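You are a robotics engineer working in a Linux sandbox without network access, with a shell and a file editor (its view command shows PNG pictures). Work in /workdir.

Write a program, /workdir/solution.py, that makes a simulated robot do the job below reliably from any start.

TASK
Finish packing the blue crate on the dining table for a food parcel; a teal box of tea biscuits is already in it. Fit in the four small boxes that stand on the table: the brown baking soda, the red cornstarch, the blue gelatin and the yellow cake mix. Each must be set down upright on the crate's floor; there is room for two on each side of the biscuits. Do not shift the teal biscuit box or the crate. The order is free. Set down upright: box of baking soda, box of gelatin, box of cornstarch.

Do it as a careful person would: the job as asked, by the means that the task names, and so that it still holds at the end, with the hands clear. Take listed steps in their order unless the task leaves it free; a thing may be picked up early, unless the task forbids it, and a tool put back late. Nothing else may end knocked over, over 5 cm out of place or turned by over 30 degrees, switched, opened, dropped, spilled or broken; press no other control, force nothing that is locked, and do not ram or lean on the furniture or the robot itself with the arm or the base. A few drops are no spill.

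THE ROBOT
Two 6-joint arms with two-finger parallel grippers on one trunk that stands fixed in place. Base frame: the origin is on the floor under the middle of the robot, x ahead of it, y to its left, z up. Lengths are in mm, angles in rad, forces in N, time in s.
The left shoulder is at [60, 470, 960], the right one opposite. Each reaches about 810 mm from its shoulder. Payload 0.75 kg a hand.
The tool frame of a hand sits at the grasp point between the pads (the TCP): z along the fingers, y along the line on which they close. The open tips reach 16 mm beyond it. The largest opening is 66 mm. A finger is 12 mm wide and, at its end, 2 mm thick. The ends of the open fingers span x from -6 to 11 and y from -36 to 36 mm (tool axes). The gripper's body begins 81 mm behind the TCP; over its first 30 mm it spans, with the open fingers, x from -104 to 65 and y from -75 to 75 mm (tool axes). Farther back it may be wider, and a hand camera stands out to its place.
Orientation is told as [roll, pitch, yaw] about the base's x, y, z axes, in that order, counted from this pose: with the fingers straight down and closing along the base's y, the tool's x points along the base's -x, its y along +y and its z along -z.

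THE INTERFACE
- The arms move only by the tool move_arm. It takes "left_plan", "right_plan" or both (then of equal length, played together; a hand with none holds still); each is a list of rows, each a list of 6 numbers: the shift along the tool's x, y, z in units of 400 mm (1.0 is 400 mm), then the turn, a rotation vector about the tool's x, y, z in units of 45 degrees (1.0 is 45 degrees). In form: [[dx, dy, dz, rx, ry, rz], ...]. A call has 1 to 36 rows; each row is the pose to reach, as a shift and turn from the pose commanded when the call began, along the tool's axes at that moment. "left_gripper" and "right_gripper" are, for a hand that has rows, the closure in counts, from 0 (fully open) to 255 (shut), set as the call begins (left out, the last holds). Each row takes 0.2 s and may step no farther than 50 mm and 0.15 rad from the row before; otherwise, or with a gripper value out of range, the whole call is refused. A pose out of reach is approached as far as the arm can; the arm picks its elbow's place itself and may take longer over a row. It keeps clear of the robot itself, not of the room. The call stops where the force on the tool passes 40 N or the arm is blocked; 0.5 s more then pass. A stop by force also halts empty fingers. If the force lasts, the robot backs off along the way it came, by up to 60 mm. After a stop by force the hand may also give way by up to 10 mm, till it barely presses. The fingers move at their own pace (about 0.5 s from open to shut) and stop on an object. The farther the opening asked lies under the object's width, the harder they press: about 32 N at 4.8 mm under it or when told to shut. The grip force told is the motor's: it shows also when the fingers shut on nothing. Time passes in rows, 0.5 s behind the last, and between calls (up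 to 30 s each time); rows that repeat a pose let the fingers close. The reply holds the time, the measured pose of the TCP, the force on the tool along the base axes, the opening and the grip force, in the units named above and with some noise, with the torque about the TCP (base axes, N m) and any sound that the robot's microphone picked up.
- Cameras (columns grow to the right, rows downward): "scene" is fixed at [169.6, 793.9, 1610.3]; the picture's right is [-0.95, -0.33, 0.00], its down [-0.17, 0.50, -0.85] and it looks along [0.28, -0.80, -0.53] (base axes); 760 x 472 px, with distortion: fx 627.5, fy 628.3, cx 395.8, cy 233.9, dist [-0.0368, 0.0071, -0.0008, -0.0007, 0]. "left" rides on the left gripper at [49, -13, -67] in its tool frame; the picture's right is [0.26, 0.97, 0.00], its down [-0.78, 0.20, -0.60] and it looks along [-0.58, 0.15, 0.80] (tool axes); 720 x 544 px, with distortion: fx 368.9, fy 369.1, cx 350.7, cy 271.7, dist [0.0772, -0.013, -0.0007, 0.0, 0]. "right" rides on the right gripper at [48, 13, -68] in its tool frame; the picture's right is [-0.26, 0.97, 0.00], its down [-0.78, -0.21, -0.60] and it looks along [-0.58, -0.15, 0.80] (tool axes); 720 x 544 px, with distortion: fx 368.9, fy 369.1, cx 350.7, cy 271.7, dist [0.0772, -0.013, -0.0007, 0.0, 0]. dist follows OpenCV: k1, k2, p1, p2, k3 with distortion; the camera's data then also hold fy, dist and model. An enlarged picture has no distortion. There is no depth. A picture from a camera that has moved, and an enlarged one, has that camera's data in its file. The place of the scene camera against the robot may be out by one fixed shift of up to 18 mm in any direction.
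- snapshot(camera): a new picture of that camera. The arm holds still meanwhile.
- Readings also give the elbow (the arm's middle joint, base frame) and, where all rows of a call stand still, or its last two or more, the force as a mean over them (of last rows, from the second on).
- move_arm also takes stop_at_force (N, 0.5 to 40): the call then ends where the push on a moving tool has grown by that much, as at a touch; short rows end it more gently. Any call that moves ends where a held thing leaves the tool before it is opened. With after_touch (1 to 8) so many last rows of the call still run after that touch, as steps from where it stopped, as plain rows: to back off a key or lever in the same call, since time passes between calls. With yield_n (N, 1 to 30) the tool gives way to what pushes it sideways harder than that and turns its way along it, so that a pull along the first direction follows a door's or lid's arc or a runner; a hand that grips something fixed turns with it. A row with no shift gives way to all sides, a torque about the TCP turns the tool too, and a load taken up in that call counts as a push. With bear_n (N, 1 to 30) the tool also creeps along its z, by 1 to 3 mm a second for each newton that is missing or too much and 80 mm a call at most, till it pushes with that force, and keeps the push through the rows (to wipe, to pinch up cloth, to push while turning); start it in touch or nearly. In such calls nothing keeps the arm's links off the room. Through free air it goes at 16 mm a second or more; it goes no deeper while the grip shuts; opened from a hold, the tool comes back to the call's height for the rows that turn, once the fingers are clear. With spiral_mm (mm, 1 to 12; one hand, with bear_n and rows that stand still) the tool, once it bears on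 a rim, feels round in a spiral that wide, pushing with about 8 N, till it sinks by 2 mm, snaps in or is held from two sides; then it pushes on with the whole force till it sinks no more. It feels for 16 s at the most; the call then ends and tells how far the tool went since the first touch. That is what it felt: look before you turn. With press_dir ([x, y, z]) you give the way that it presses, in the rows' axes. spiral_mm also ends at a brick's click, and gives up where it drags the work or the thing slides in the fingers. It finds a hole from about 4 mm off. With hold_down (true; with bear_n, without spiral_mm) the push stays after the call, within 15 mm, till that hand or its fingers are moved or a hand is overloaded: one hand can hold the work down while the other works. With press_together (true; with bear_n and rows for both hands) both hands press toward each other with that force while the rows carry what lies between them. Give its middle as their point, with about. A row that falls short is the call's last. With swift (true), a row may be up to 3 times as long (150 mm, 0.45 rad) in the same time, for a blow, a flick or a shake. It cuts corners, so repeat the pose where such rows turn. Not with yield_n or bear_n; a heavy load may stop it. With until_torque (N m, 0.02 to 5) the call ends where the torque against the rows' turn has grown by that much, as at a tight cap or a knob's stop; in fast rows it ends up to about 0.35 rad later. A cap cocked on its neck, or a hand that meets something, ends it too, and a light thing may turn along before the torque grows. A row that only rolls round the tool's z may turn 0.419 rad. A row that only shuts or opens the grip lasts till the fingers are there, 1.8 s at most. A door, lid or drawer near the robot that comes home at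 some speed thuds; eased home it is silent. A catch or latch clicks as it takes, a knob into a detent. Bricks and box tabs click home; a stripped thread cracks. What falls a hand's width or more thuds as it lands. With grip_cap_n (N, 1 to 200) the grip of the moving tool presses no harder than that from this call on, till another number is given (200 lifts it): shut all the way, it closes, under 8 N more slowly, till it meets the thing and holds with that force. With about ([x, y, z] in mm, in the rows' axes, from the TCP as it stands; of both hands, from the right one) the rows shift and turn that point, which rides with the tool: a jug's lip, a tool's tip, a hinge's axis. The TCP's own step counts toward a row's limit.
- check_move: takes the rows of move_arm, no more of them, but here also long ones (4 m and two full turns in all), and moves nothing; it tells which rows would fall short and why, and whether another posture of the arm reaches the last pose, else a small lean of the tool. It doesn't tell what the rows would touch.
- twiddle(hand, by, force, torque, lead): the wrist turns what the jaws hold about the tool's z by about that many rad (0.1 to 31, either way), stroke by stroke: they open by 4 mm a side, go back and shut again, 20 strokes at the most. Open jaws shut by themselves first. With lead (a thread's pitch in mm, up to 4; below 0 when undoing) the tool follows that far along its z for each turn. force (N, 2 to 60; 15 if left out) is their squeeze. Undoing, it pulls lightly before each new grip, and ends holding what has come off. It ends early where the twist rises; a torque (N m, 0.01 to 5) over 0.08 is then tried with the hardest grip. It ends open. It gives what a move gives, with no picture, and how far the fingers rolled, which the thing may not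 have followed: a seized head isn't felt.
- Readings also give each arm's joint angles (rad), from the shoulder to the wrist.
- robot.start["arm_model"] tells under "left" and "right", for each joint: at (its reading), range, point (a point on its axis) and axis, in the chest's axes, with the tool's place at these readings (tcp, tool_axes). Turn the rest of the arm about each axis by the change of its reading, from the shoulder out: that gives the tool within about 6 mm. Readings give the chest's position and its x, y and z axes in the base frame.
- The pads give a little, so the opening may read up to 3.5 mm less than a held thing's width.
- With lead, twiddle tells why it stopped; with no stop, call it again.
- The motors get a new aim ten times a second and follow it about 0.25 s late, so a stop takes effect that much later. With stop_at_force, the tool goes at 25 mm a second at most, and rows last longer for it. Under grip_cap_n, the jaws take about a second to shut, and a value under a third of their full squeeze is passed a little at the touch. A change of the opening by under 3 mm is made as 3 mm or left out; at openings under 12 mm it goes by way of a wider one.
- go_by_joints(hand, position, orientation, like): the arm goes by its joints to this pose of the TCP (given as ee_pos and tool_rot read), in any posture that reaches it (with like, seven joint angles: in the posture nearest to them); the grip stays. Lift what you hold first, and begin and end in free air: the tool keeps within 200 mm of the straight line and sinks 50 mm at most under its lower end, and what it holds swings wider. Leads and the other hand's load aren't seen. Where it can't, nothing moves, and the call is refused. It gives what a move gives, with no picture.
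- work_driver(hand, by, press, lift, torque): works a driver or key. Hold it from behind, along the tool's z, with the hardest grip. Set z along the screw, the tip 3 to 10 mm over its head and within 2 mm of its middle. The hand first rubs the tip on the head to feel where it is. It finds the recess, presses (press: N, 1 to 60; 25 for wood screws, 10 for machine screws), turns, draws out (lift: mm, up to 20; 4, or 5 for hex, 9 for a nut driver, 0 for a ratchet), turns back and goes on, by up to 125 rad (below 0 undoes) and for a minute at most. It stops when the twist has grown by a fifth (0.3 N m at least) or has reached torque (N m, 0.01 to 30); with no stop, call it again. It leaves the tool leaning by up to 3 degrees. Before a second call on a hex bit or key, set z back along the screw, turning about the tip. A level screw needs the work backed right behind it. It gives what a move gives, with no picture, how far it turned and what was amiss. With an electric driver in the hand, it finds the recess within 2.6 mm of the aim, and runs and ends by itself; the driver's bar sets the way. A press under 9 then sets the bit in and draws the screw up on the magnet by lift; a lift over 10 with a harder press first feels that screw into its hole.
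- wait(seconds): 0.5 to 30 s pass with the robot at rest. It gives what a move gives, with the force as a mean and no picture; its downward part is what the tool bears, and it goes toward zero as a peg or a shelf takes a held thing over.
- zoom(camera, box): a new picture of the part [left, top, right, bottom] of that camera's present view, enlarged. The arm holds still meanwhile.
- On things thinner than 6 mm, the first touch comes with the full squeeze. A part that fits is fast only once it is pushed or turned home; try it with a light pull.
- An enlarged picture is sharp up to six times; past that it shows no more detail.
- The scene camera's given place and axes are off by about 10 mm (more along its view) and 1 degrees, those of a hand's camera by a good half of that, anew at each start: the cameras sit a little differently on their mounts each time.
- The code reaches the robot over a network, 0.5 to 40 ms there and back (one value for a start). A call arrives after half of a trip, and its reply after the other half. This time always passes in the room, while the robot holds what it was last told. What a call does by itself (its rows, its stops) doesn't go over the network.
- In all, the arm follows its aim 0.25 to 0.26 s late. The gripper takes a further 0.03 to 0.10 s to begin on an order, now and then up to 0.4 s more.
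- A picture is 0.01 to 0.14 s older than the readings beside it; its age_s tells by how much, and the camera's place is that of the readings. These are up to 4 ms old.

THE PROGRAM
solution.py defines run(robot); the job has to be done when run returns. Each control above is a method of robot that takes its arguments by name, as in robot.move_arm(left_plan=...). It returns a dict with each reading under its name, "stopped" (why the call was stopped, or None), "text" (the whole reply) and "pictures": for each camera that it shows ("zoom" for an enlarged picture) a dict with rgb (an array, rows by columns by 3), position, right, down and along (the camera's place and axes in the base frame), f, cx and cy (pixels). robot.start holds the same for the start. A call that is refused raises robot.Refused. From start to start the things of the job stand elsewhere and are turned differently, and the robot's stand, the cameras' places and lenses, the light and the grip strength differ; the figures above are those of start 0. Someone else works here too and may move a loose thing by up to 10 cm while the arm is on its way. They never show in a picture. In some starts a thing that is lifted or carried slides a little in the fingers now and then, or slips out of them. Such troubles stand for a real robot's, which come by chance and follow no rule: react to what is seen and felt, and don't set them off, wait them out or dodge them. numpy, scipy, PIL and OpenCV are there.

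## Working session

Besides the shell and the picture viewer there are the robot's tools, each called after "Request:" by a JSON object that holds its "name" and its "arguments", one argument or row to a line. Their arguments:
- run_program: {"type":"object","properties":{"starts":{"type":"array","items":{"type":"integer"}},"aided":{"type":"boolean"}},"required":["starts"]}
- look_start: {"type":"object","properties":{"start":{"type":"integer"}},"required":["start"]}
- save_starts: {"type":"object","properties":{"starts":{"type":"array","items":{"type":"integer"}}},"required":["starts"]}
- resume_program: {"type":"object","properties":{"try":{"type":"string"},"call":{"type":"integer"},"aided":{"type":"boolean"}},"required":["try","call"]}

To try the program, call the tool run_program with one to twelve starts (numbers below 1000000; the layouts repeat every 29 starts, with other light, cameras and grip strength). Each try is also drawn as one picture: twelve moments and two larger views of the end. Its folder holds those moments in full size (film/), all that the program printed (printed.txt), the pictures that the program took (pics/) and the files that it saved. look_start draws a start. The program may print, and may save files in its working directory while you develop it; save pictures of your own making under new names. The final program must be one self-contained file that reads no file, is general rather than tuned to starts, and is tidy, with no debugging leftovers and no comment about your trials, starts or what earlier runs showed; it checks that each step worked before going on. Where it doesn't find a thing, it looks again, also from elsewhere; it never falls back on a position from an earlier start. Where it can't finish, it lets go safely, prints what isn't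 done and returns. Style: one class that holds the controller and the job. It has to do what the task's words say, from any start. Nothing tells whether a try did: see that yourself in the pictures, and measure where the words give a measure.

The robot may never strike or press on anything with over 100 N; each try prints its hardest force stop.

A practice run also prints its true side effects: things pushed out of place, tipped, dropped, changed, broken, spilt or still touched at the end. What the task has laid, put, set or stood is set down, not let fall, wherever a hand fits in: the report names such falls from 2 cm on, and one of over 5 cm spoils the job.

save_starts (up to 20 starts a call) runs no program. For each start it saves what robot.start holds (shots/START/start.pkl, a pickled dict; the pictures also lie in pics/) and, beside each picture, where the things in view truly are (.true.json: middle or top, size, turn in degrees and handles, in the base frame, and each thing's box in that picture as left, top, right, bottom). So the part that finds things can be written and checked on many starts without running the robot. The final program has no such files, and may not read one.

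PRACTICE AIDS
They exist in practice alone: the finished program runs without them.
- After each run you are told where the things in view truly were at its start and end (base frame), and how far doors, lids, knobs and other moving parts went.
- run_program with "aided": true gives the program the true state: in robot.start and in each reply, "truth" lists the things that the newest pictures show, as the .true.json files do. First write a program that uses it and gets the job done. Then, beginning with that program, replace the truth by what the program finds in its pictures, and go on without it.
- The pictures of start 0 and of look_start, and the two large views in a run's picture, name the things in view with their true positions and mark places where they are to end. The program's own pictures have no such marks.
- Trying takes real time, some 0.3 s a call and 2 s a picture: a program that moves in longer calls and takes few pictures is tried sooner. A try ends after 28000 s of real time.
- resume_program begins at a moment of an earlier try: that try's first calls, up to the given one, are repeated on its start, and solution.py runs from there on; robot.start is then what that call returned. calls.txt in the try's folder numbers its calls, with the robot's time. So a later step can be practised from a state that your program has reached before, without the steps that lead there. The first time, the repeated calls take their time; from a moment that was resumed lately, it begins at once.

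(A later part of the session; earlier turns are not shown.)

```bash
cd /workdir; cat src/e_filter.py
```

```text
# ---------------------------------------------------------------------------------------------------------------------
# The controller and the job

# The filter's state: six numbers for each of these.
PARTS = ["scene", "table", "crate", "biscuits", *BOXES] + [hand + part for hand in HANDS for part in (" joints", " mount")]
PART = {name: slice(6 * k, 6 * k + 6) for k, name in enumerate(PARTS)}
MODELS = {"crate": crate_model(), "biscuits": biscuit_model(), **{name: box_model(c) for name, c in BOXES.items()}}


# Where the left hand's camera looks from; the right one is opposite.  Between transfers the hands wait at the first.
LOOKOUTS = np.array([(300, 400, 1150), (510, 400, 1120), (270, 150, 1160), (430, 560, 1080), (400, 240, 1120)], float)
UPRIGHT = turn(2, np.arange(0, 180, 15) * DEG)
ROW_UNITS = np.array([400.0] * 3 + [45 * DEG] * 3)
GRIP_FORCE = 20


def require(condition, trouble):
    if not condition:
        raise RuntimeError(trouble)


def doubt(x, y, z, roll, pitch, yaw, pivot=(0, 0, 0)):
    """The covariance of a pose from its spreads in mm and degrees; it turns about the pivot."""
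    lever = np.eye(6)
    lever[:3, 3:] = np.cross(np.eye(3), pivot)
    return lever @ np.diag(np.array([x, y, z, roll * DEG, pitch * DEG, yaw * DEG]) ** 2) @ lever.T


def resting(shift, yaw):
    return doubt(shift, shift, 0.3, 0.1, 0.1, yaw)


def solid_blocks(name, place):
    if name != "crate":
        return [(place, BISCUITS if name == "biscuits" else BOX)]
    walls = [(axis * s * (CRATE - WALL / 2), CRATE * (1 - axis) + axis * WALL / 2) for axis in (EX, EY) for s in (-1, 1)]
    return [(place @ pose(position=middle), half) for middle, half in walls]


class Packer:
    """Keeps the estimate of the scene, drives the arms and packs the crate."""

    def __init__(self, robot):
        self.robot = robot
        self.rng = np.random.default_rng(0)
        self.state, self.cov = np.zeros(6 * len(PARTS)), np.zeros((6 * len(PARTS),) * 2)
        self.anchor, self.holder = {}, {}
        self.arms = {hand: Record(bias=np.zeros(6), way=np.zeros(6)) for hand in HANDS}
        self.read(robot.start)
        self.reset("scene", doubt(14, 14, 24, 1.1, 1.1, 1.1))
        self.reset("table", doubt(0, 0, 3, 0, 0, 0))
        self.lenses = {camera: make_view(robot.start["pictures"][camera]) for camera in CAMERAS}
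        for camera, lens in self.lenses.items():
            lens.camera, lens.readings = camera, self.arms
        for hand, arm in self.arms.items():
            arm.command, arm.aim, arm.mount = arm.tool, arm.joints, inverse(arm.tool) @ self.lenses[hand].given
            self.reset(hand + " mount", doubt(3.5, 3.5, 7, 0.45, 0.45, 0.45))
            self.reset(hand + " joints", np.diag((np.array([1.1, 0.7, 0.8, 2.5, 1.4, 2.5]) * DEG) ** 2))

    def read(self, reply):
        for hand, arm in self.arms.items():
            arm.joints = np.delete(reply[hand + "_joint angles"], 2) * JOINT_SIGN[hand]
            arm.tool = pose(Rotation.from_euler("xyz", reply[hand + "_tool_rot"]).as_matrix() @ DOWN, reply[hand + "_ee_pos"])
            arm.width, arm.force = reply[hand + "_width"], np.array(reply[hand + "_wrist_force"])

    # ----- The estimate

    def reset(self, name, covariance, anchor=None):
        """Begin anew with one part of the state."""
        part = PART[name]
        self.state[part], self.cov[part], self.cov[:, part] = 0, 0, 0
        self.cov[part, part] = covariance
        if anchor is not None:
            self.anchor[name] = anchor

    def loosen(self, name, covariance):
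        self.cov[PART[name], PART[name]] += covariance

    def true_joints(self, hand):
        return self.arms[hand].joints + self.state[PART[hand + " joints"]]

    def true_tool(self, hand, state=None, reading=None):
        state, reading = self.state if state is None else state, reading or self.arms[hand]
        error = inverse(tool_at(hand, reading.joints)) @ tool_at(hand, reading.joints + state[..., PART[hand + " joints"]])
        return reading.tool @ error

    def camera(self, view, state=None):
        state = self.state if state is None else state
        if view.camera == "scene":
            return view.given @ step_pose(state[..., PART["scene"]])
        mount = self.arms[view.camera].mount @ step_pose(state[..., PART[view.camera + " mount"]])
        return self.true_tool(view.camera, state, view.readings[view.camera]) @ mount

    def where(self, name, state=None, view=None):
        """The pose of a thing, or of a hand's fingers; in a view, as the arms stood when it was taken."""
        state = self.state if state is None else state
        hand = name if name in HANDS else self.holder.get(name)
        tool = hand and self.true_tool(hand, state, view and view.readings[hand])
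        if name in HANDS:
            return tool
        anchor, step = self.anchor[name], step_pose(state[..., PART[name]])
        place = pose(step[..., :3, :3] @ anchor[:3, :3], anchor[:3, 3] + step[..., :3, 3])
        return tool @ place if hand else shifted(place, state[..., PART["table"]][..., :3])

    def blocks(self, without=()):
        return [block for name in self.anchor if name not in without for block in solid_blocks(name, self.where(name))]

    def balls(self, hand):
        return np.column_stack(arm_balls(hand, self.true_joints(hand), self.arms[hand].width))

    # ----- Seeing

    def view(self, camera, points=None):
        """A new view, enlarged to the part that holds these points; None if they are out of it."""
        if points is not None:
            lens = self.lenses[camera]
            seen, size = carry(inverse(self.camera(lens)), points), np.array(lens.usable.shape[::-1])
            pixels = np.clip(project(lens, seen), 0, size)
            low, high = pixels.min(0), pixels.max(0)
            if seen[:, 2].max() < 20 or (high - low).min() < 20:
                return None
            part = size * max(((high - low) / size).max(), 0.2)
            if part[0] < 0.75 * size[0] and seen[:, 2].min() > 20:
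                low = np.clip((low + high - part) / 2, 0, size - part)
                reply = self.robot.zoom(camera=camera, box=np.r_[low, low + part].astype(int).tolist())
                return self.view_of(camera, reply["pictures"]["zoom"])
        return self.view_of(camera, self.robot.snapshot(camera=camera)["pictures"][camera])

    def look_at(self, names, margin, cameras=CAMERAS):
        points = np.concatenate([self.where(name)[:3, 3] + corners(np.array([margin, margin, 90])) for name in names])
        return list(filter(None, (self.view(camera, points) for camera in cameras)))

    def view_of(self, camera, picture):
        view = make_view(picture)
        view.camera, view.balls = camera, np.concatenate([self.balls(hand) for hand in HANDS if hand != camera])
        view.readings = {hand: Record(**vars(arm)) for hand, arm in self.arms.items()}
        if camera in HANDS:
            view.readings[camera].tool = view.given @ inverse(self.arms[camera].mount)
            if self.arms[camera].width > 60:
                self.follow(camera, [view], least=0.85)
            for s in (-1, 1):
                finger = (FINGER_OUTLINE + EY * self.arms[camera].width / 2) * (1, s, 1)
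                blank_out(view.usable, view, carry(inverse(self.camera(view)) @ self.where(camera, view=view), finger))
        return view

    def measure(self, view, name, search=None):
        """Fit a thing or the fingers in a view, as far around as the estimate's doubt or else the search's."""
        states = self.state + np.vstack([np.zeros(len(self.state)), 1e-4 * np.eye(len(self.state))])
        relative = inverse(self.camera(view, states)) @ self.where(name, states, view)
        predicted, jacobian = relative[0], pose_step(inverse(relative[0]) @ relative[1:]).T / 1e-4
        eye = inverse(predicted)[:3, 3]
        noise = doubt(0.6, 0.6, 0.6, 0.1, 0.1, 0.1, eye) + doubt(0.5, 0.5, 0.5, 0.3, 0.3, 0.3)
        spread = jacobian @ self.cov @ jacobian.T + noise
        if search is not None:
            spread = np.linalg.inv(np.linalg.inv(spread) + np.linalg.inv(search))
        if name in HANDS:
            model, blocks, balls = finger_model(view.readings[name].width), [], np.zeros((0, 4))
        else:
            model, back = MODELS[name], inverse(self.where(name, view=view))
            blocks = [(back @ place, half - 0.5) for place, half in self.blocks([name])]
            if name == "crate":
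                blocks += [(shifted(place, -2.5 * EZ), np.where(half > WALL, half - (9, 9, 2.5), 0.5))
                           for place, half in solid_blocks(name, np.eye(4))]
            balls = view.balls.copy()
            balls[:, :3] = carry(back, balls[:, :3])

        def hidden(points, seen_from):
            return behind_blocks(seen_from, points, blocks) | behind_balls(eye, points + eye - seen_from, balls)

        fit = fit_body(view, model, predicted, spread, hidden, self.rng)
        if fit:
            fit.jacobian, fit.noise, fit.miss = jacobian, noise, pose_step(inverse(predicted) @ fit.relative)
        return fit

    def absorb(self, fit):
        soften = np.linalg.inv(np.eye(6) + fit.normal @ fit.noise)
        normal, pull = soften @ fit.normal, soften @ (fit.normal @ fit.miss + fit.slope)
        link = self.cov @ fit.jacobian.T
        gain = link @ np.linalg.inv(np.eye(6) + normal @ fit.jacobian @ link)
        self.state = self.state + gain @ pull
        self.cov = self.cov - gain @ normal @ link.T
        self.cov = (self.cov + self.cov.T) / 2

    def follow(self, name, views, search=None, least=0.56):
        """Fit a thing in each view and take in the good fits.  The merit is above 0 if they speak for its pose."""
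        due = merit = 0
        for view in views:
            fit = self.measure(view, name, search)
            if fit:
                due, merit = due + fit.count, merit + fit.count * max(fit.support - 0.62, -0.08)
                latitude = min(fit.latitude, 15)
                if fit.support > least + 0.007 * latitude and fit.count * fit.support > 8 + 3 * latitude:
                    self.absorb(fit)
        return Record(due=due, merit=merit, sure=merit > 5 + 0.02 * due)

    def best_of(self, trials):
        """Follow a thing from each trial's guess of its pose.  Gives the best result, with its estimate not taken in."""
        before, results = (self.state, self.cov, self.anchor), [Record(due=0, merit=-np.inf, sure=False)]
        for name, guess, prior, views, *search in trials:
            self.state, self.cov, self.anchor = (part.copy() for part in before)
            self.reset(name, prior, guess)
            result = self.follow(name, views, *search)
            result.name, result.place, result.estimate = name, self.where(name), (self.state, self.cov, self.anchor)
            results.append(result)
        self.state, self.cov, self.anchor = before
        return max(results, key=lambda result: result.merit)

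    def adopt(self, result):
        if result.sure:
            self.state, self.cov, self.anchor = result.estimate
        return result.sure

    def scores(self, names, view, attitudes, spots, depth):
        """Scores by thing, attitude and spot in one view, outside the boxes that are known."""
        camera, unexplained = self.camera(view), view.usable.copy()
        for name in set(BOXES) & set(self.anchor):
            blank_out(unexplained, view, carry(inverse(camera) @ self.where(name, view=view), corners(BOX)))
        models = [MODELS[name] for name in names]
        return np.stack([pair_scores(view, camera, unexplained, models, each, spots, depth) for each in attitudes], 1)

    def spot_crate(self, views):
        """Roughly where the crate is, or None.  Each view is searched by itself, as they aren't yet in line."""
        spots = grid(np.array([550, 0, TABLE_HEIGHT + CRATE[2]]), (260, 500), 16)
        attitudes = turn(2, np.arange(-90, 90, 15) * DEG)
        best = self.best_of(("crate", guess, resting(80, 20), [view], doubt(14, 14, 14, 2, 2, 6)) for view in views
                            for guess in best_poses(self.scores(["crate"], view, attitudes, spots, 16)[0],
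                                                    attitudes, spots, 4, 30))
        return pose(turn(2, yaw_of(best.place)), np.r_[best.place[:2, 3], spots[0, 2]]) if best.sure else None

    def find_boxes(self, names, views, spots, attitudes):
        """Search for boxes at these spots, and take in one after the other, the plainest first."""
        while names := [name for name in names if name not in self.anchor]:
            free = spots
            for block in self.blocks():
                free = free[block_distance(free, *block) > 14]
            scores = sum(self.scores(names, view, attitudes, free, 8) for view in views)
            if not self.adopt(self.best_of((name, guess, resting(7, 8), views) for name, score in zip(names, scores)
                                           for guess in best_poses(score, attitudes, free, 4, 24))):
                break
```

```bash
cd /workdir; cat src/f_job.py; cat dev/logger.py
```

```text
    # ----- Moving

    def send(self, hand, tools, **options):
        """Move through these poses.  Tells why the move was stopped, or None."""
        arm = self.arms[hand]
        rows = pose_step(inverse(arm.command) @ tools) / ROW_UNITS
        reply = self.robot.move_arm(**{hand + "_plan": rows.tolist()}, **options)
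        self.read(reply)
        arm.command = arm.tool if reply["stopped"] else tools[-1]
        arm.aim = joints_along(hand, arm.command[None], arm.joints)[0]
        return reply["stopped"]

    def set_fingers(self, hand, width):
        self.send(hand, np.array([self.arms[hand].command] * (2 if width else 6)), grip_cap_n=GRIP_FORCE,
                  **{hand + "_gripper": round(255 * (1 - width / OPEN))})

    def play(self, hand, path, pace):
        """Command a path of joint readings, ahead of it by what weight and friction take.  Tells why it stopped."""
        arm = self.arms[hand]
        path, aims = in_short_steps(hand, np.vstack([arm.joints, path]), pace), [arm.aim]
        for before, after in zip(path, path[1:]):
            arm.way = np.clip(arm.way + (after - before) / (0.12 * DEG), -1, 1)
            aims.append(after + arm.bias + joint_lag(hand, after, arm.way, bool(self.held_by(hand))))
        tools = tool_at(hand, in_short_steps(hand, np.array(aims + aims[-1:]), 45)[1:])
        self.loosen(hand + " joints", np.eye(6) * (0.08 * DEG) ** 2 * min(np.abs(path[-1] - path[0]).sum(), 1))
        stops = (self.send(hand, part) for part in np.array_split(tools, (len(tools) + 31) // 32))
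        return next(filter(None, stops), None)

    def drive(self, hand, path, pace=40, free=True):
        """Follow a path of true joint angles.  In free air, what the arm falls short is made up for in the next move.

        Far out, the joints' friction alone may read as the force limit.  So a move that is stopped goes on slowly,
        unless it was going down.
        """
        arm, path = self.arms[hand], path - self.state[PART[hand + " joints"]]
        for _ in range(4):
            near = np.abs(path - arm.joints).max(-1)
            first = min(np.argmin(near) + (near.min() < 0.6 * DEG), len(path) - 1)
            path, stopped = path[first:], self.play(hand, path[first:], pace)
            if not stopped:
                break
            ahead = path[min(np.argmin(np.abs(path - arm.joints).max(-1)) + 3, len(path) - 1)]
            if "force" not in stopped or tool_at(hand, ahead)[2, 3] < arm.tool[2, 3] - 10:
                break
            pace = min(pace, 16) / 2
        require(not stopped, f"the {hand} arm was {stopped}")
        if free:
            error = joint_error(hand, arm.joints, tool_at(hand, path[-1]))
            arm.bias = np.clip(arm.bias + 0.8 * error, -2 * DEG, 2 * DEG)

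    def straight_path(self, hand, goal):
        start = self.true_tool(hand)
        count = int(np.linalg.norm(pose_step(inverse(start) @ goal) * (1, 1, 1, 150, 150, 150)) / 9) + 1
        return joints_along(hand, blend(start, goal, np.arange(1, count + 1) / count), self.true_joints(hand))

    def miss(self, hand, goal):
        """How far the pads, or the corners of a held box, are off from where they'd be at a pose of the tool."""
        points = PADS[None]
        for name in self.held_by(hand):
            points = carry(self.in_hand(name), corners(BOX))
        return carry(self.true_tool(hand), points) - carry(goal, points)

    def move_to(self, hand, goal, within):
        """Go straight to a pose and correct till the miss is within so many mm; in height it may be twice that."""
        for _ in range(5):
            if np.linalg.norm(self.miss(hand, goal) * (1, 1, 0.5), axis=-1).max() < within:
                return
            self.drive(hand, self.straight_path(hand, goal), 12)
        require(np.abs(self.miss(hand, goal)).max() < within + 4, f"the {hand} hand doesn't get to its place")

    def rise(self, hand):
        tool = self.true_tool(hand)
        if lowest(tool) < FREE_HEIGHT - 8:
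            self.drive(hand, self.straight_path(hand, hover_over(tool)), 12)

    def swing_to(self, hand, postures):
        """The shortest way of the empty hand to any of these postures, or None."""
        start = self.true_joints(hand)
        paths = (swing_path(hand, start, end, self.balls(OTHER[hand]))
                 for end in sorted(postures, key=lambda end: np.abs(end - start).sum()))
        return next((path for path in paths if path is not None), None)

    def watch(self, hand, target, lookout=0):
        """Turn a hand's camera to a point, so that the fingers don't hide it."""
        arm, eye = self.arms[hand], LOOKOUTS[lookout] * (1, np.sign(SHOULDER[hand][1]), 1)
        sight = unit(target - eye)
        axes = tool_axes(np.arctan2(sight[1], sight[0]), np.arccos(-sight[2]) - 17 * DEG)
        goal = pose(axes, eye - axes @ arm.mount[:3, 3])
        if np.abs(pose_step(inverse(self.true_tool(hand)) @ goal) / (30, 30, 30, 0.1, 0.1, 0.1)).max() > 1:
            self.rise(hand)
            ways = joints_for(hand, goal)[0]
            path = self.swing_to(hand, ways[joint_room(ways) > min(0.5, joint_room(ways).max() - 0.01)])
            require(path is not None, f"the {hand} arm has no free way")
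            self.drive(hand, path)

    # ----- Keeping track of the things

    def tour(self, target, lookouts):
        """Views of a point from these lookouts, with each hand; both end at the first."""
        views = []
        for hand in HANDS:
            for lookout in (*lookouts, 0):
                self.watch(hand, target, lookout)
                views.append(self.view(hand))
        return views

    def survey(self):
        """Find the crate, bring the cameras and arms in line by it, then find the boxes."""
        crate = self.spot_crate([self.view_of(camera, self.robot.start["pictures"][camera]) for camera in CAMERAS])
        for lookouts in ((2, 1), (3, 4), (1, 2)):
            middle = np.array([550, 0, TABLE_HEIGHT]) if crate is None else crate[:3, 3]
            views = self.tour(middle, lookouts)
            views = list(filter(None, [self.view("scene", middle + corners(np.array([260, 480, 90])))])) + views
            if crate is not None and self.adopt(self.best_of(("crate", crate, resting(25, 3), views[k:] + views[:k])
                                                             for k in range(len(views)))):
                break
            crate = self.spot_crate(views)
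        require("crate" in self.anchor, "the crate wasn't found")
        self.reset("biscuits", resting(4, 2), self.anchor["crate"] @ pose(position=EZ * (WALL + BISCUITS[2] - CRATE[2])))
        self.state[PART["biscuits"]] = self.state[PART["crate"]]
        self.search(views)
        self.follow("biscuits", views)

    def search(self, views):
        """Search the table and the crate's floor for the boxes that aren't known."""
        crate = self.anchor["crate"]
        spots = grid(np.r_[crate[:2, 3], TABLE_HEIGHT + BOX[2]], (330, 550), 10)
        spots[block_distance(spots, crate, CRATE) < 0, 2] += WALL
        self.find_boxes(BOXES, views, spots, UPRIGHT)

    def confirm(self, names, views):
        """Fit the crate and the boxes anew.  Boxes that the views speak against, or of those named not for, are lost."""
        self.follow("crate", views)
        for name in [name for name in BOXES if name in self.anchor and name not in self.holder]:
            result = self.best_of([(name, self.standing(self.where(name)), resting(4, 4), views)]
                                  if name in names else [])
            if name not in names:
                result = self.follow(name, views)
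            elif self.adopt(result):
                continue
            if name in names or result.due > 50 and result.merit < 0:
                del self.anchor[name]

    def review(self, names):
        """With both hands out of the way, check on all things and search for the missing ones."""
        middle = self.where("crate")[:3, 3]
        for hand in HANDS:
            self.watch(hand, middle)
        views = self.look_at(self.anchor, 170)
        self.confirm(names, views)
        for lookouts in ((), (2, 1), (3, 4)):
            if set(BOXES) - set(self.anchor):
                views += self.tour(middle, lookouts) + [self.view("scene")] if lookouts else []
                self.search(views)

    def standing(self, place):
        """The anchor of a box that stands upright there, on the table or in the crate."""
        inside = block_distance(place[:3, 3], self.where("crate"), CRATE + 200 * EZ) < 0
        return pose(turn(2, yaw_of(place)), np.r_[place[:2, 3], TABLE_HEIGHT + BOX[2] + WALL * inside])

    def side_of(self, name):
        """On which side of the biscuits (0 or 1) a box stands in the crate; None if it doesn't."""
        if name not in self.anchor or name in self.holder or tilt_of(self.where(name)) > 5 * DEG:
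            return None
        sole = carry(inverse(self.where("crate")) @ self.where(name), SOLE)
        inside = (np.abs(sole[:, :2]) < CRATE[:2]).all() and np.abs(sole[:, 2] + CRATE[2] - WALL).max() < 6
        return int(sole[:, 0].mean() > 0) if inside else None

    def held_by(self, hand):
        return [name for name, holder in self.holder.items() if holder == hand]

    def in_hand(self, name):
        return inverse(self.true_tool(self.holder[name])) @ self.where(name)

    def check_hold(self, name):
        """See how the box sits in the fingers; it may have slid along the pads or turned about them."""
        hand, before = self.holder[name], self.in_hand(name)
        require(self.grips_box(hand), f"the {name} slipped out of the fingers")
        views = self.look_at([name], 150)
        self.follow("crate", views)
        down = inverse(self.true_tool(hand))[:3, 2] * -1
        for slides, turns in (((0,), (0,)), ((0, 9, 18), (0, -10, 10, -22, 22))):
            guesses = [shifted(pose(turn(1, angle * DEG), PADS) @ shifted(before, -PADS), slide * down)
                       for slide in slides for angle in turns]
            best = self.best_of((name, guess, doubt(4, 0.8, 4, 1, 4, 1, PADS - guess[:3, 3]), views) for guess in guesses)
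            if best.merit > 0.1 * best.due:
                break
        require(self.adopt(best), f"the {name} isn't seen in the fingers")
        for other in set(BOXES) & set(self.anchor) - {name}:
            self.follow(other, views)

    def grips_box(self, hand):
        return abs(self.arms[hand].width - 2 * BOX[1] + 1) < 5

    # ----- The job

    def slots(self):
        """Places in the crate, midway between the biscuits and an end wall."""
        crate = self.where("crate")
        biscuits = (inverse(crate) @ self.where("biscuits"))[0, 3]
        return crate @ np.array([pose(turn(2, yaw * DEG), (biscuits / 2 + (side - 0.5) * (BISCUITS[0] + CRATE[0] - WALL),
                                                           y, WALL + BOX[2] - CRATE[2])) for side, y, yaw in SLOTS])

    def stages(self):
        """Places on the table between the things that stood on it, and not beyond the crate."""
        crate = self.where("crate")
        spots = grid(np.r_[crate[:2, 3], self.where("crate")[2, 3] - CRATE[2] + BOX[2]], (240, 480), 24)
        places = pose(UPRIGHT, spots[:, None]).reshape(-1, 4, 4)
        feet = carry(places, corners(BOX * (0.85, 0.85, 1))[::2])
        hull = ConvexHull(self.ground).equations
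        keep = (feet[..., :2] @ hull[:, :2].T + hull[:, 2] < 0).all((1, 2)) & (feet[..., 0] < crate[0, 3] + CRATE[0]).all(1)
        return places[keep & (block_distance(feet, crate, CRATE + 50 * EZ) > 15).all(1)]

    def choose(self, held=None):
        """The best next transfer for which there's a free way, or None."""
        boxes = {name: self.where(name) for name in BOXES if name in self.anchor and self.side_of(name) is None}
        room = [2 - [self.side_of(name) for name in BOXES].count(side) for side in (0, 1)]
        hold = held and (held, self.holder[held], inverse(self.in_hand(held)))
        for step in ranked_transfers(boxes, self.blocks(boxes), self.slots(), room, self.stages(), hold):
            hand, blocks, balls = step.hand, self.blocks([step.name]), self.balls(OTHER[step.hand])
            if held:
                step.path = carry_path(hand, self.true_joints(hand), step.grip, step.end, blocks, balls)
            else:
                tool = step.start @ step.grip
                postures = [joints_along(hand, blend(tool, hover_over(tool), np.linspace(0, 1, 12)), way)[-1]
                            for way in joints_for(hand, tool)[0] if joint_room(way) > 0.1
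                            and carry_path(hand, way, step.grip, step.end, blocks, balls) is not None]
                step.path = self.swing_to(hand, [each for each in postures if joint_room(each) > 0.1])
            if step.path is not None:
                return step
        return None

    def pick(self, step):
        name, hand = step.name, step.hand
        grasp = inverse(self.where(name)) @ step.start @ step.grip
        self.watch(OTHER[hand], step.start[:3, 3])
        self.drive(hand, step.path)
        for heights, cameras in (((None, 45, 0), CAMERAS), ((0,), HANDS)):
            self.confirm([name], self.look_at([name], 150, cameras))
            require(name in self.anchor, f"the {name} isn't where it was")
            tool = self.where(name) @ grasp
            for height in heights:
                self.move_to(hand, hover_over(tool) if height is None else shifted(tool, height * EZ),
                             {None: 6, 45: 1.5, 0: 2.5}[height])
        self.set_fingers(hand, 0)
        require(self.grips_box(hand), f"the fingers didn't shut on the {name}")
        offset = (step.grip @ inverse(self.true_tool(hand)) @ self.where(name))[:3, 3] * (1, 0, 1)
        self.holder[name] = hand
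        self.reset(name, doubt(2, 0.8, 2, 1, 2, 1), inverse(step.grip) @ pose(position=offset))
        self.loosen(hand + " joints", np.eye(6) * (0.15 * DEG) ** 2)
        self.move_to(hand, shifted(self.true_tool(hand), 25 * EZ), 8)

    def lower(self, step):
        """Lower the held box to its place, looking on the way."""
        name, hand = step.name, step.hand
        end = inverse(self.where("crate")) @ step.end
        self.watch(OTHER[hand], step.end[:3, 3])
        self.drive(hand, step.path, 18)
        for heights in ((108, 70, 14), (10,)) if step.packs else ((14,), (10,)):
            self.check_hold(name)
            slide = np.abs(carry(step.grip @ self.in_hand(name), corners(BOX)) - corners(BOX)).max()
            require(slide < 9, f"the {name} slid in the fingers")
            goal = self.where("crate") @ end @ inverse(self.in_hand(name))
            above = self.where(name)[2, 3] - step.end[2, 3]
            if above > heights[0] + 25:
                self.move_to(hand, shifted(goal, above * EZ), 4)
            for height in heights:
                self.move_to(hand, shifted(goal, height * EZ), 2.5)
        self.drive(hand, self.straight_path(hand, shifted(goal, -3 * EZ)), 5, free=False)

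    def let_go(self, hand):
        for name in self.held_by(hand):
            place, there = self.where(name), self.grips_box(hand)
            del self.holder[name], self.anchor[name]
            if there:
                self.reset(name, resting(3, 3), self.standing(place))
        self.loosen(hand + " joints", np.eye(6) * (0.15 * DEG) ** 2)
        if self.arms[hand].width < AJAR - 3:
            self.set_fingers(hand, AJAR)
        self.rise(hand)
        self.set_fingers(hand, OPEN)

    def deliver(self, name):
        """Set the held box down in the crate or on the table; if all else fails, straight below the hand."""
        hand = self.holder[name]
        for _ in range(6):
            try:
                self.check_hold(name)
                step = self.choose(name)
                require(step, f"there's no way on for the {name}")
                return self.lower(step)
            except RuntimeError as trouble:
                print(f"Setback: {trouble}.")
            if not self.grips_box(hand):
                return None
        sole = carry(self.where(name), SOLE)
        drop = min(sole[:, 2].min() - TABLE_HEIGHT, 16 + 200 - lifts_over(sole[None] - 200 * EZ, 0, self.blocks([name]), 0)[0])
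        return self.drive(hand, self.straight_path(hand, shifted(self.true_tool(hand), -drop * EZ)), 8, free=False)

    def pack(self):
        self.survey()
        self.ground, moved = np.zeros((0, 2)), []
        for _ in range(24):
            if moved or set(BOXES) - set(self.anchor):
                self.review(moved)
            self.ground = np.vstack([self.ground, *(carry(place, corners(half))[:, :2] for place, half in self.blocks())])
            step = any(name in self.anchor and self.side_of(name) is None for name in BOXES) and self.choose()
            if not step:
                break
            try:
                self.pick(step)
                self.deliver(step.name)
            except RuntimeError as trouble:
                print(f"Setback: {trouble}.")
            self.let_go(step.hand)
            moved = [step.name]

    def run(self):
        try:
            self.pack()
        except (RuntimeError, self.robot.Refused) as trouble:
            print(f"Stopped: {trouble}.")
        left = [name for name in BOXES if self.side_of(name) is None]
        print(f"Not done: {', '.join(left)} not packed." if left else "All four boxes stand upright in the crate.")


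def run(robot):
    Packer(robot).run()
import pickle, time, traceback
np.set_printoptions(precision=1,suppress=True,linewidth=220)
class Spy:
    def __init__(s,robot,out):
        s.r=robot; s.start=robot.start; s.Refused=robot.Refused; s.calls=[]; s.out=out; s.truth={}; s.n=0; s.note(robot.start,'start',{})
    def note(s,r,name,kw):
        s.calls.append((name,kw,{k:({c:{a:b for a,b in p.items() if a!='rgb'} for c,p in v.items()} if k=='pictures' else v) for k,v in r.items()}))
        for t in r.get('truth') or []:
            n='crate' if 'crate' in t['name'] else 'biscuits' if 'biscuit' in t['name'] else t['name'][7:]
            if 'yaw' in t: s.truth[n]=t
        extra=[l for l in r.get('text','').split('\n') if l and not l.startswith(('left','right','chest','time_s','truth','stop'))]
        if name not in('start','zoom','snapshot') and (r.get('stopped') or extra): print('   !!',s.n,name,r.get('stopped'),extra,file=s.out)
    def __getattr__(s,name):
        def call(**kw):
            r=getattr(s.r,name)(**kw); s.n+=1; s.note(r,name,kw); return r
        return call
class Logged(Packer):
    deep=0
    def log(s,*a): print('%3d'%s.robot.n,*a,file=s.robot.out,flush=True)
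    def view_of(s,c,p):
        s.deep+=1; v=super().view_of(c,p); s.deep-=1; v.n=s.robot.n; s.fresh=getattr(s,'fresh',[])+[v]; return v
    def measure(s,v,n,search=None):
        f=super().measure(v,n,search)
        s.fits=getattr(s,'fits',[])+(['%s:%.2f/%d'%(v.camera[0],f.support,f.count)] if f else [])
        return f
    def follow(s,n,views,*a,**k):
        s.fits=[]; r=super().follow(n,views,*a,**k); r.fits=s.fits
        if not s.deep and r.due: s.log('   follow',n,*s.fits,s.err(n))
        return r
    def best_of(s,t):
        s.deep+=1; r=super().best_of(t); s.deep-=1; return r
    def adopt(s,r):
        ok=super().adopt(r)
        if r.due: s.log('   adopt' if ok else '   REJECT',r.name,'merit %.0f'%r.merit,*r.fits,s.err(r.name) if ok else r.place[:3,3])
        return ok
    def err(s,n):
        T=s.robot.truth
        if n not in s.anchor or 'crate' not in s.anchor: return ''
        P=s.where(n); txt='at %s yaw %.0f tilt %.1f'%(P[:3,3],yaw_of(P)/DEG,tilt_of(P)/DEG)
        if n in T and 'crate' in T:
            e=P[:3,3]-T[n]['centre']; ec=s.where('crate')[:3,3]-T['crate']['centre']
            txt+=' ERR %s %.1f'%(e-ec*(n!='crate'),wrap(yaw_of(P)/DEG-T[n]['yaw']+90*(n=='biscuits'),180))
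        return txt
    def flush(s):
        for v in getattr(s,'fresh',[]):
            im=v.image[:,:,::-1].clip(0,255).astype(np.uint8).copy()
            for n in s.anchor:
                e=visible_edges(v,MODELS[n],inverse(s.camera(v))@s.where(n,view=v),lambda P,e:np.zeros(len(P),bool))
                for q in e.pixel: cv2.circle(im,tuple((q*16).astype(int)),14,(0,255,0),-1,cv2.LINE_AA,4)
            cv2.imwrite('ov%03d_%s.jpg'%(v.n,v.camera),im,[cv2.IMWRITE_JPEG_QUALITY,80])
        s.fresh=[]
    def drive(s,hand,path,*a,**k):
        if 'crate' in s.anchor: s.flush()
        try: super().drive(hand,path,*a,**k)
        finally:
            g=tool_at(hand,path[-1]); A=s.arms[hand]; m=s.miss(hand,g)
            s.log(' drive',hand,len(path),'to',g[:3,3],'miss',m.mean(0),'max %.1f'%np.abs(m).max(),'q',s.true_joints(hand)/DEG,'bias',A.bias/DEG,'F',A.force,'w',A.width)
    def set_fingers(s,hand,w):
        s.flush(); super().set_fingers(hand,w); s.log(' fingers',hand,w,s.arms[hand].width)
    def choose(s,held=None):
        t=time.process_time(); p=super().choose(held)
        if p: s.log('CHOOSE','held' if held else '',p.name,p.hand,'lean %.0f'%(np.arccos(min(1,-p.grip[2,2]))/DEG),'from',p.start[:3,3],'%.0f'%(yaw_of(p.start)/DEG),'to',p.end[:3,3],'%.0f'%(yaw_of(p.end)/DEG),'packs',p.packs,'cost %.1f'%p.cost,'%.1fs'%(time.process_time()-t))
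        else: s.log('CHOOSE nothing',held)
        return p
    def check_hold(s,n):
        super().check_hold(n); G=inverse(s.in_hand(n)); s.log('  hold',n,'pads',carry(G,PADS[None])[0],'lean %.1f'%(np.arccos(min(1,-G[2,2]))/DEG),'y axis',G[:3,1]/DEG)
    def let_go(s,hand):
        s.log('LET GO',hand,[s.err(n).split('ERR')[0] for n in s.holder]); super().let_go(hand)
_require=require
def run(robot):
    global require
    out=open('log.txt','w'); spy=Spy(robot,out); p=Logged(spy); t=time.time()
    def require(c,tr):
        if not c: p.log('TROUBLE',tr)
        _require(c,tr)
    try: p.run()
    except Exception: traceback.print_exc(); traceback.print_exc(file=out)
    p.flush(); p.log('END %.0fs cpu %.0fs'%(time.time()-t,time.process_time()),'offsets',*[p.state[PART[h+' joints']]/DEG for h in HANDS])
    pickle.dump(spy.calls,open('calls.pkl','wb')); out.close()
```

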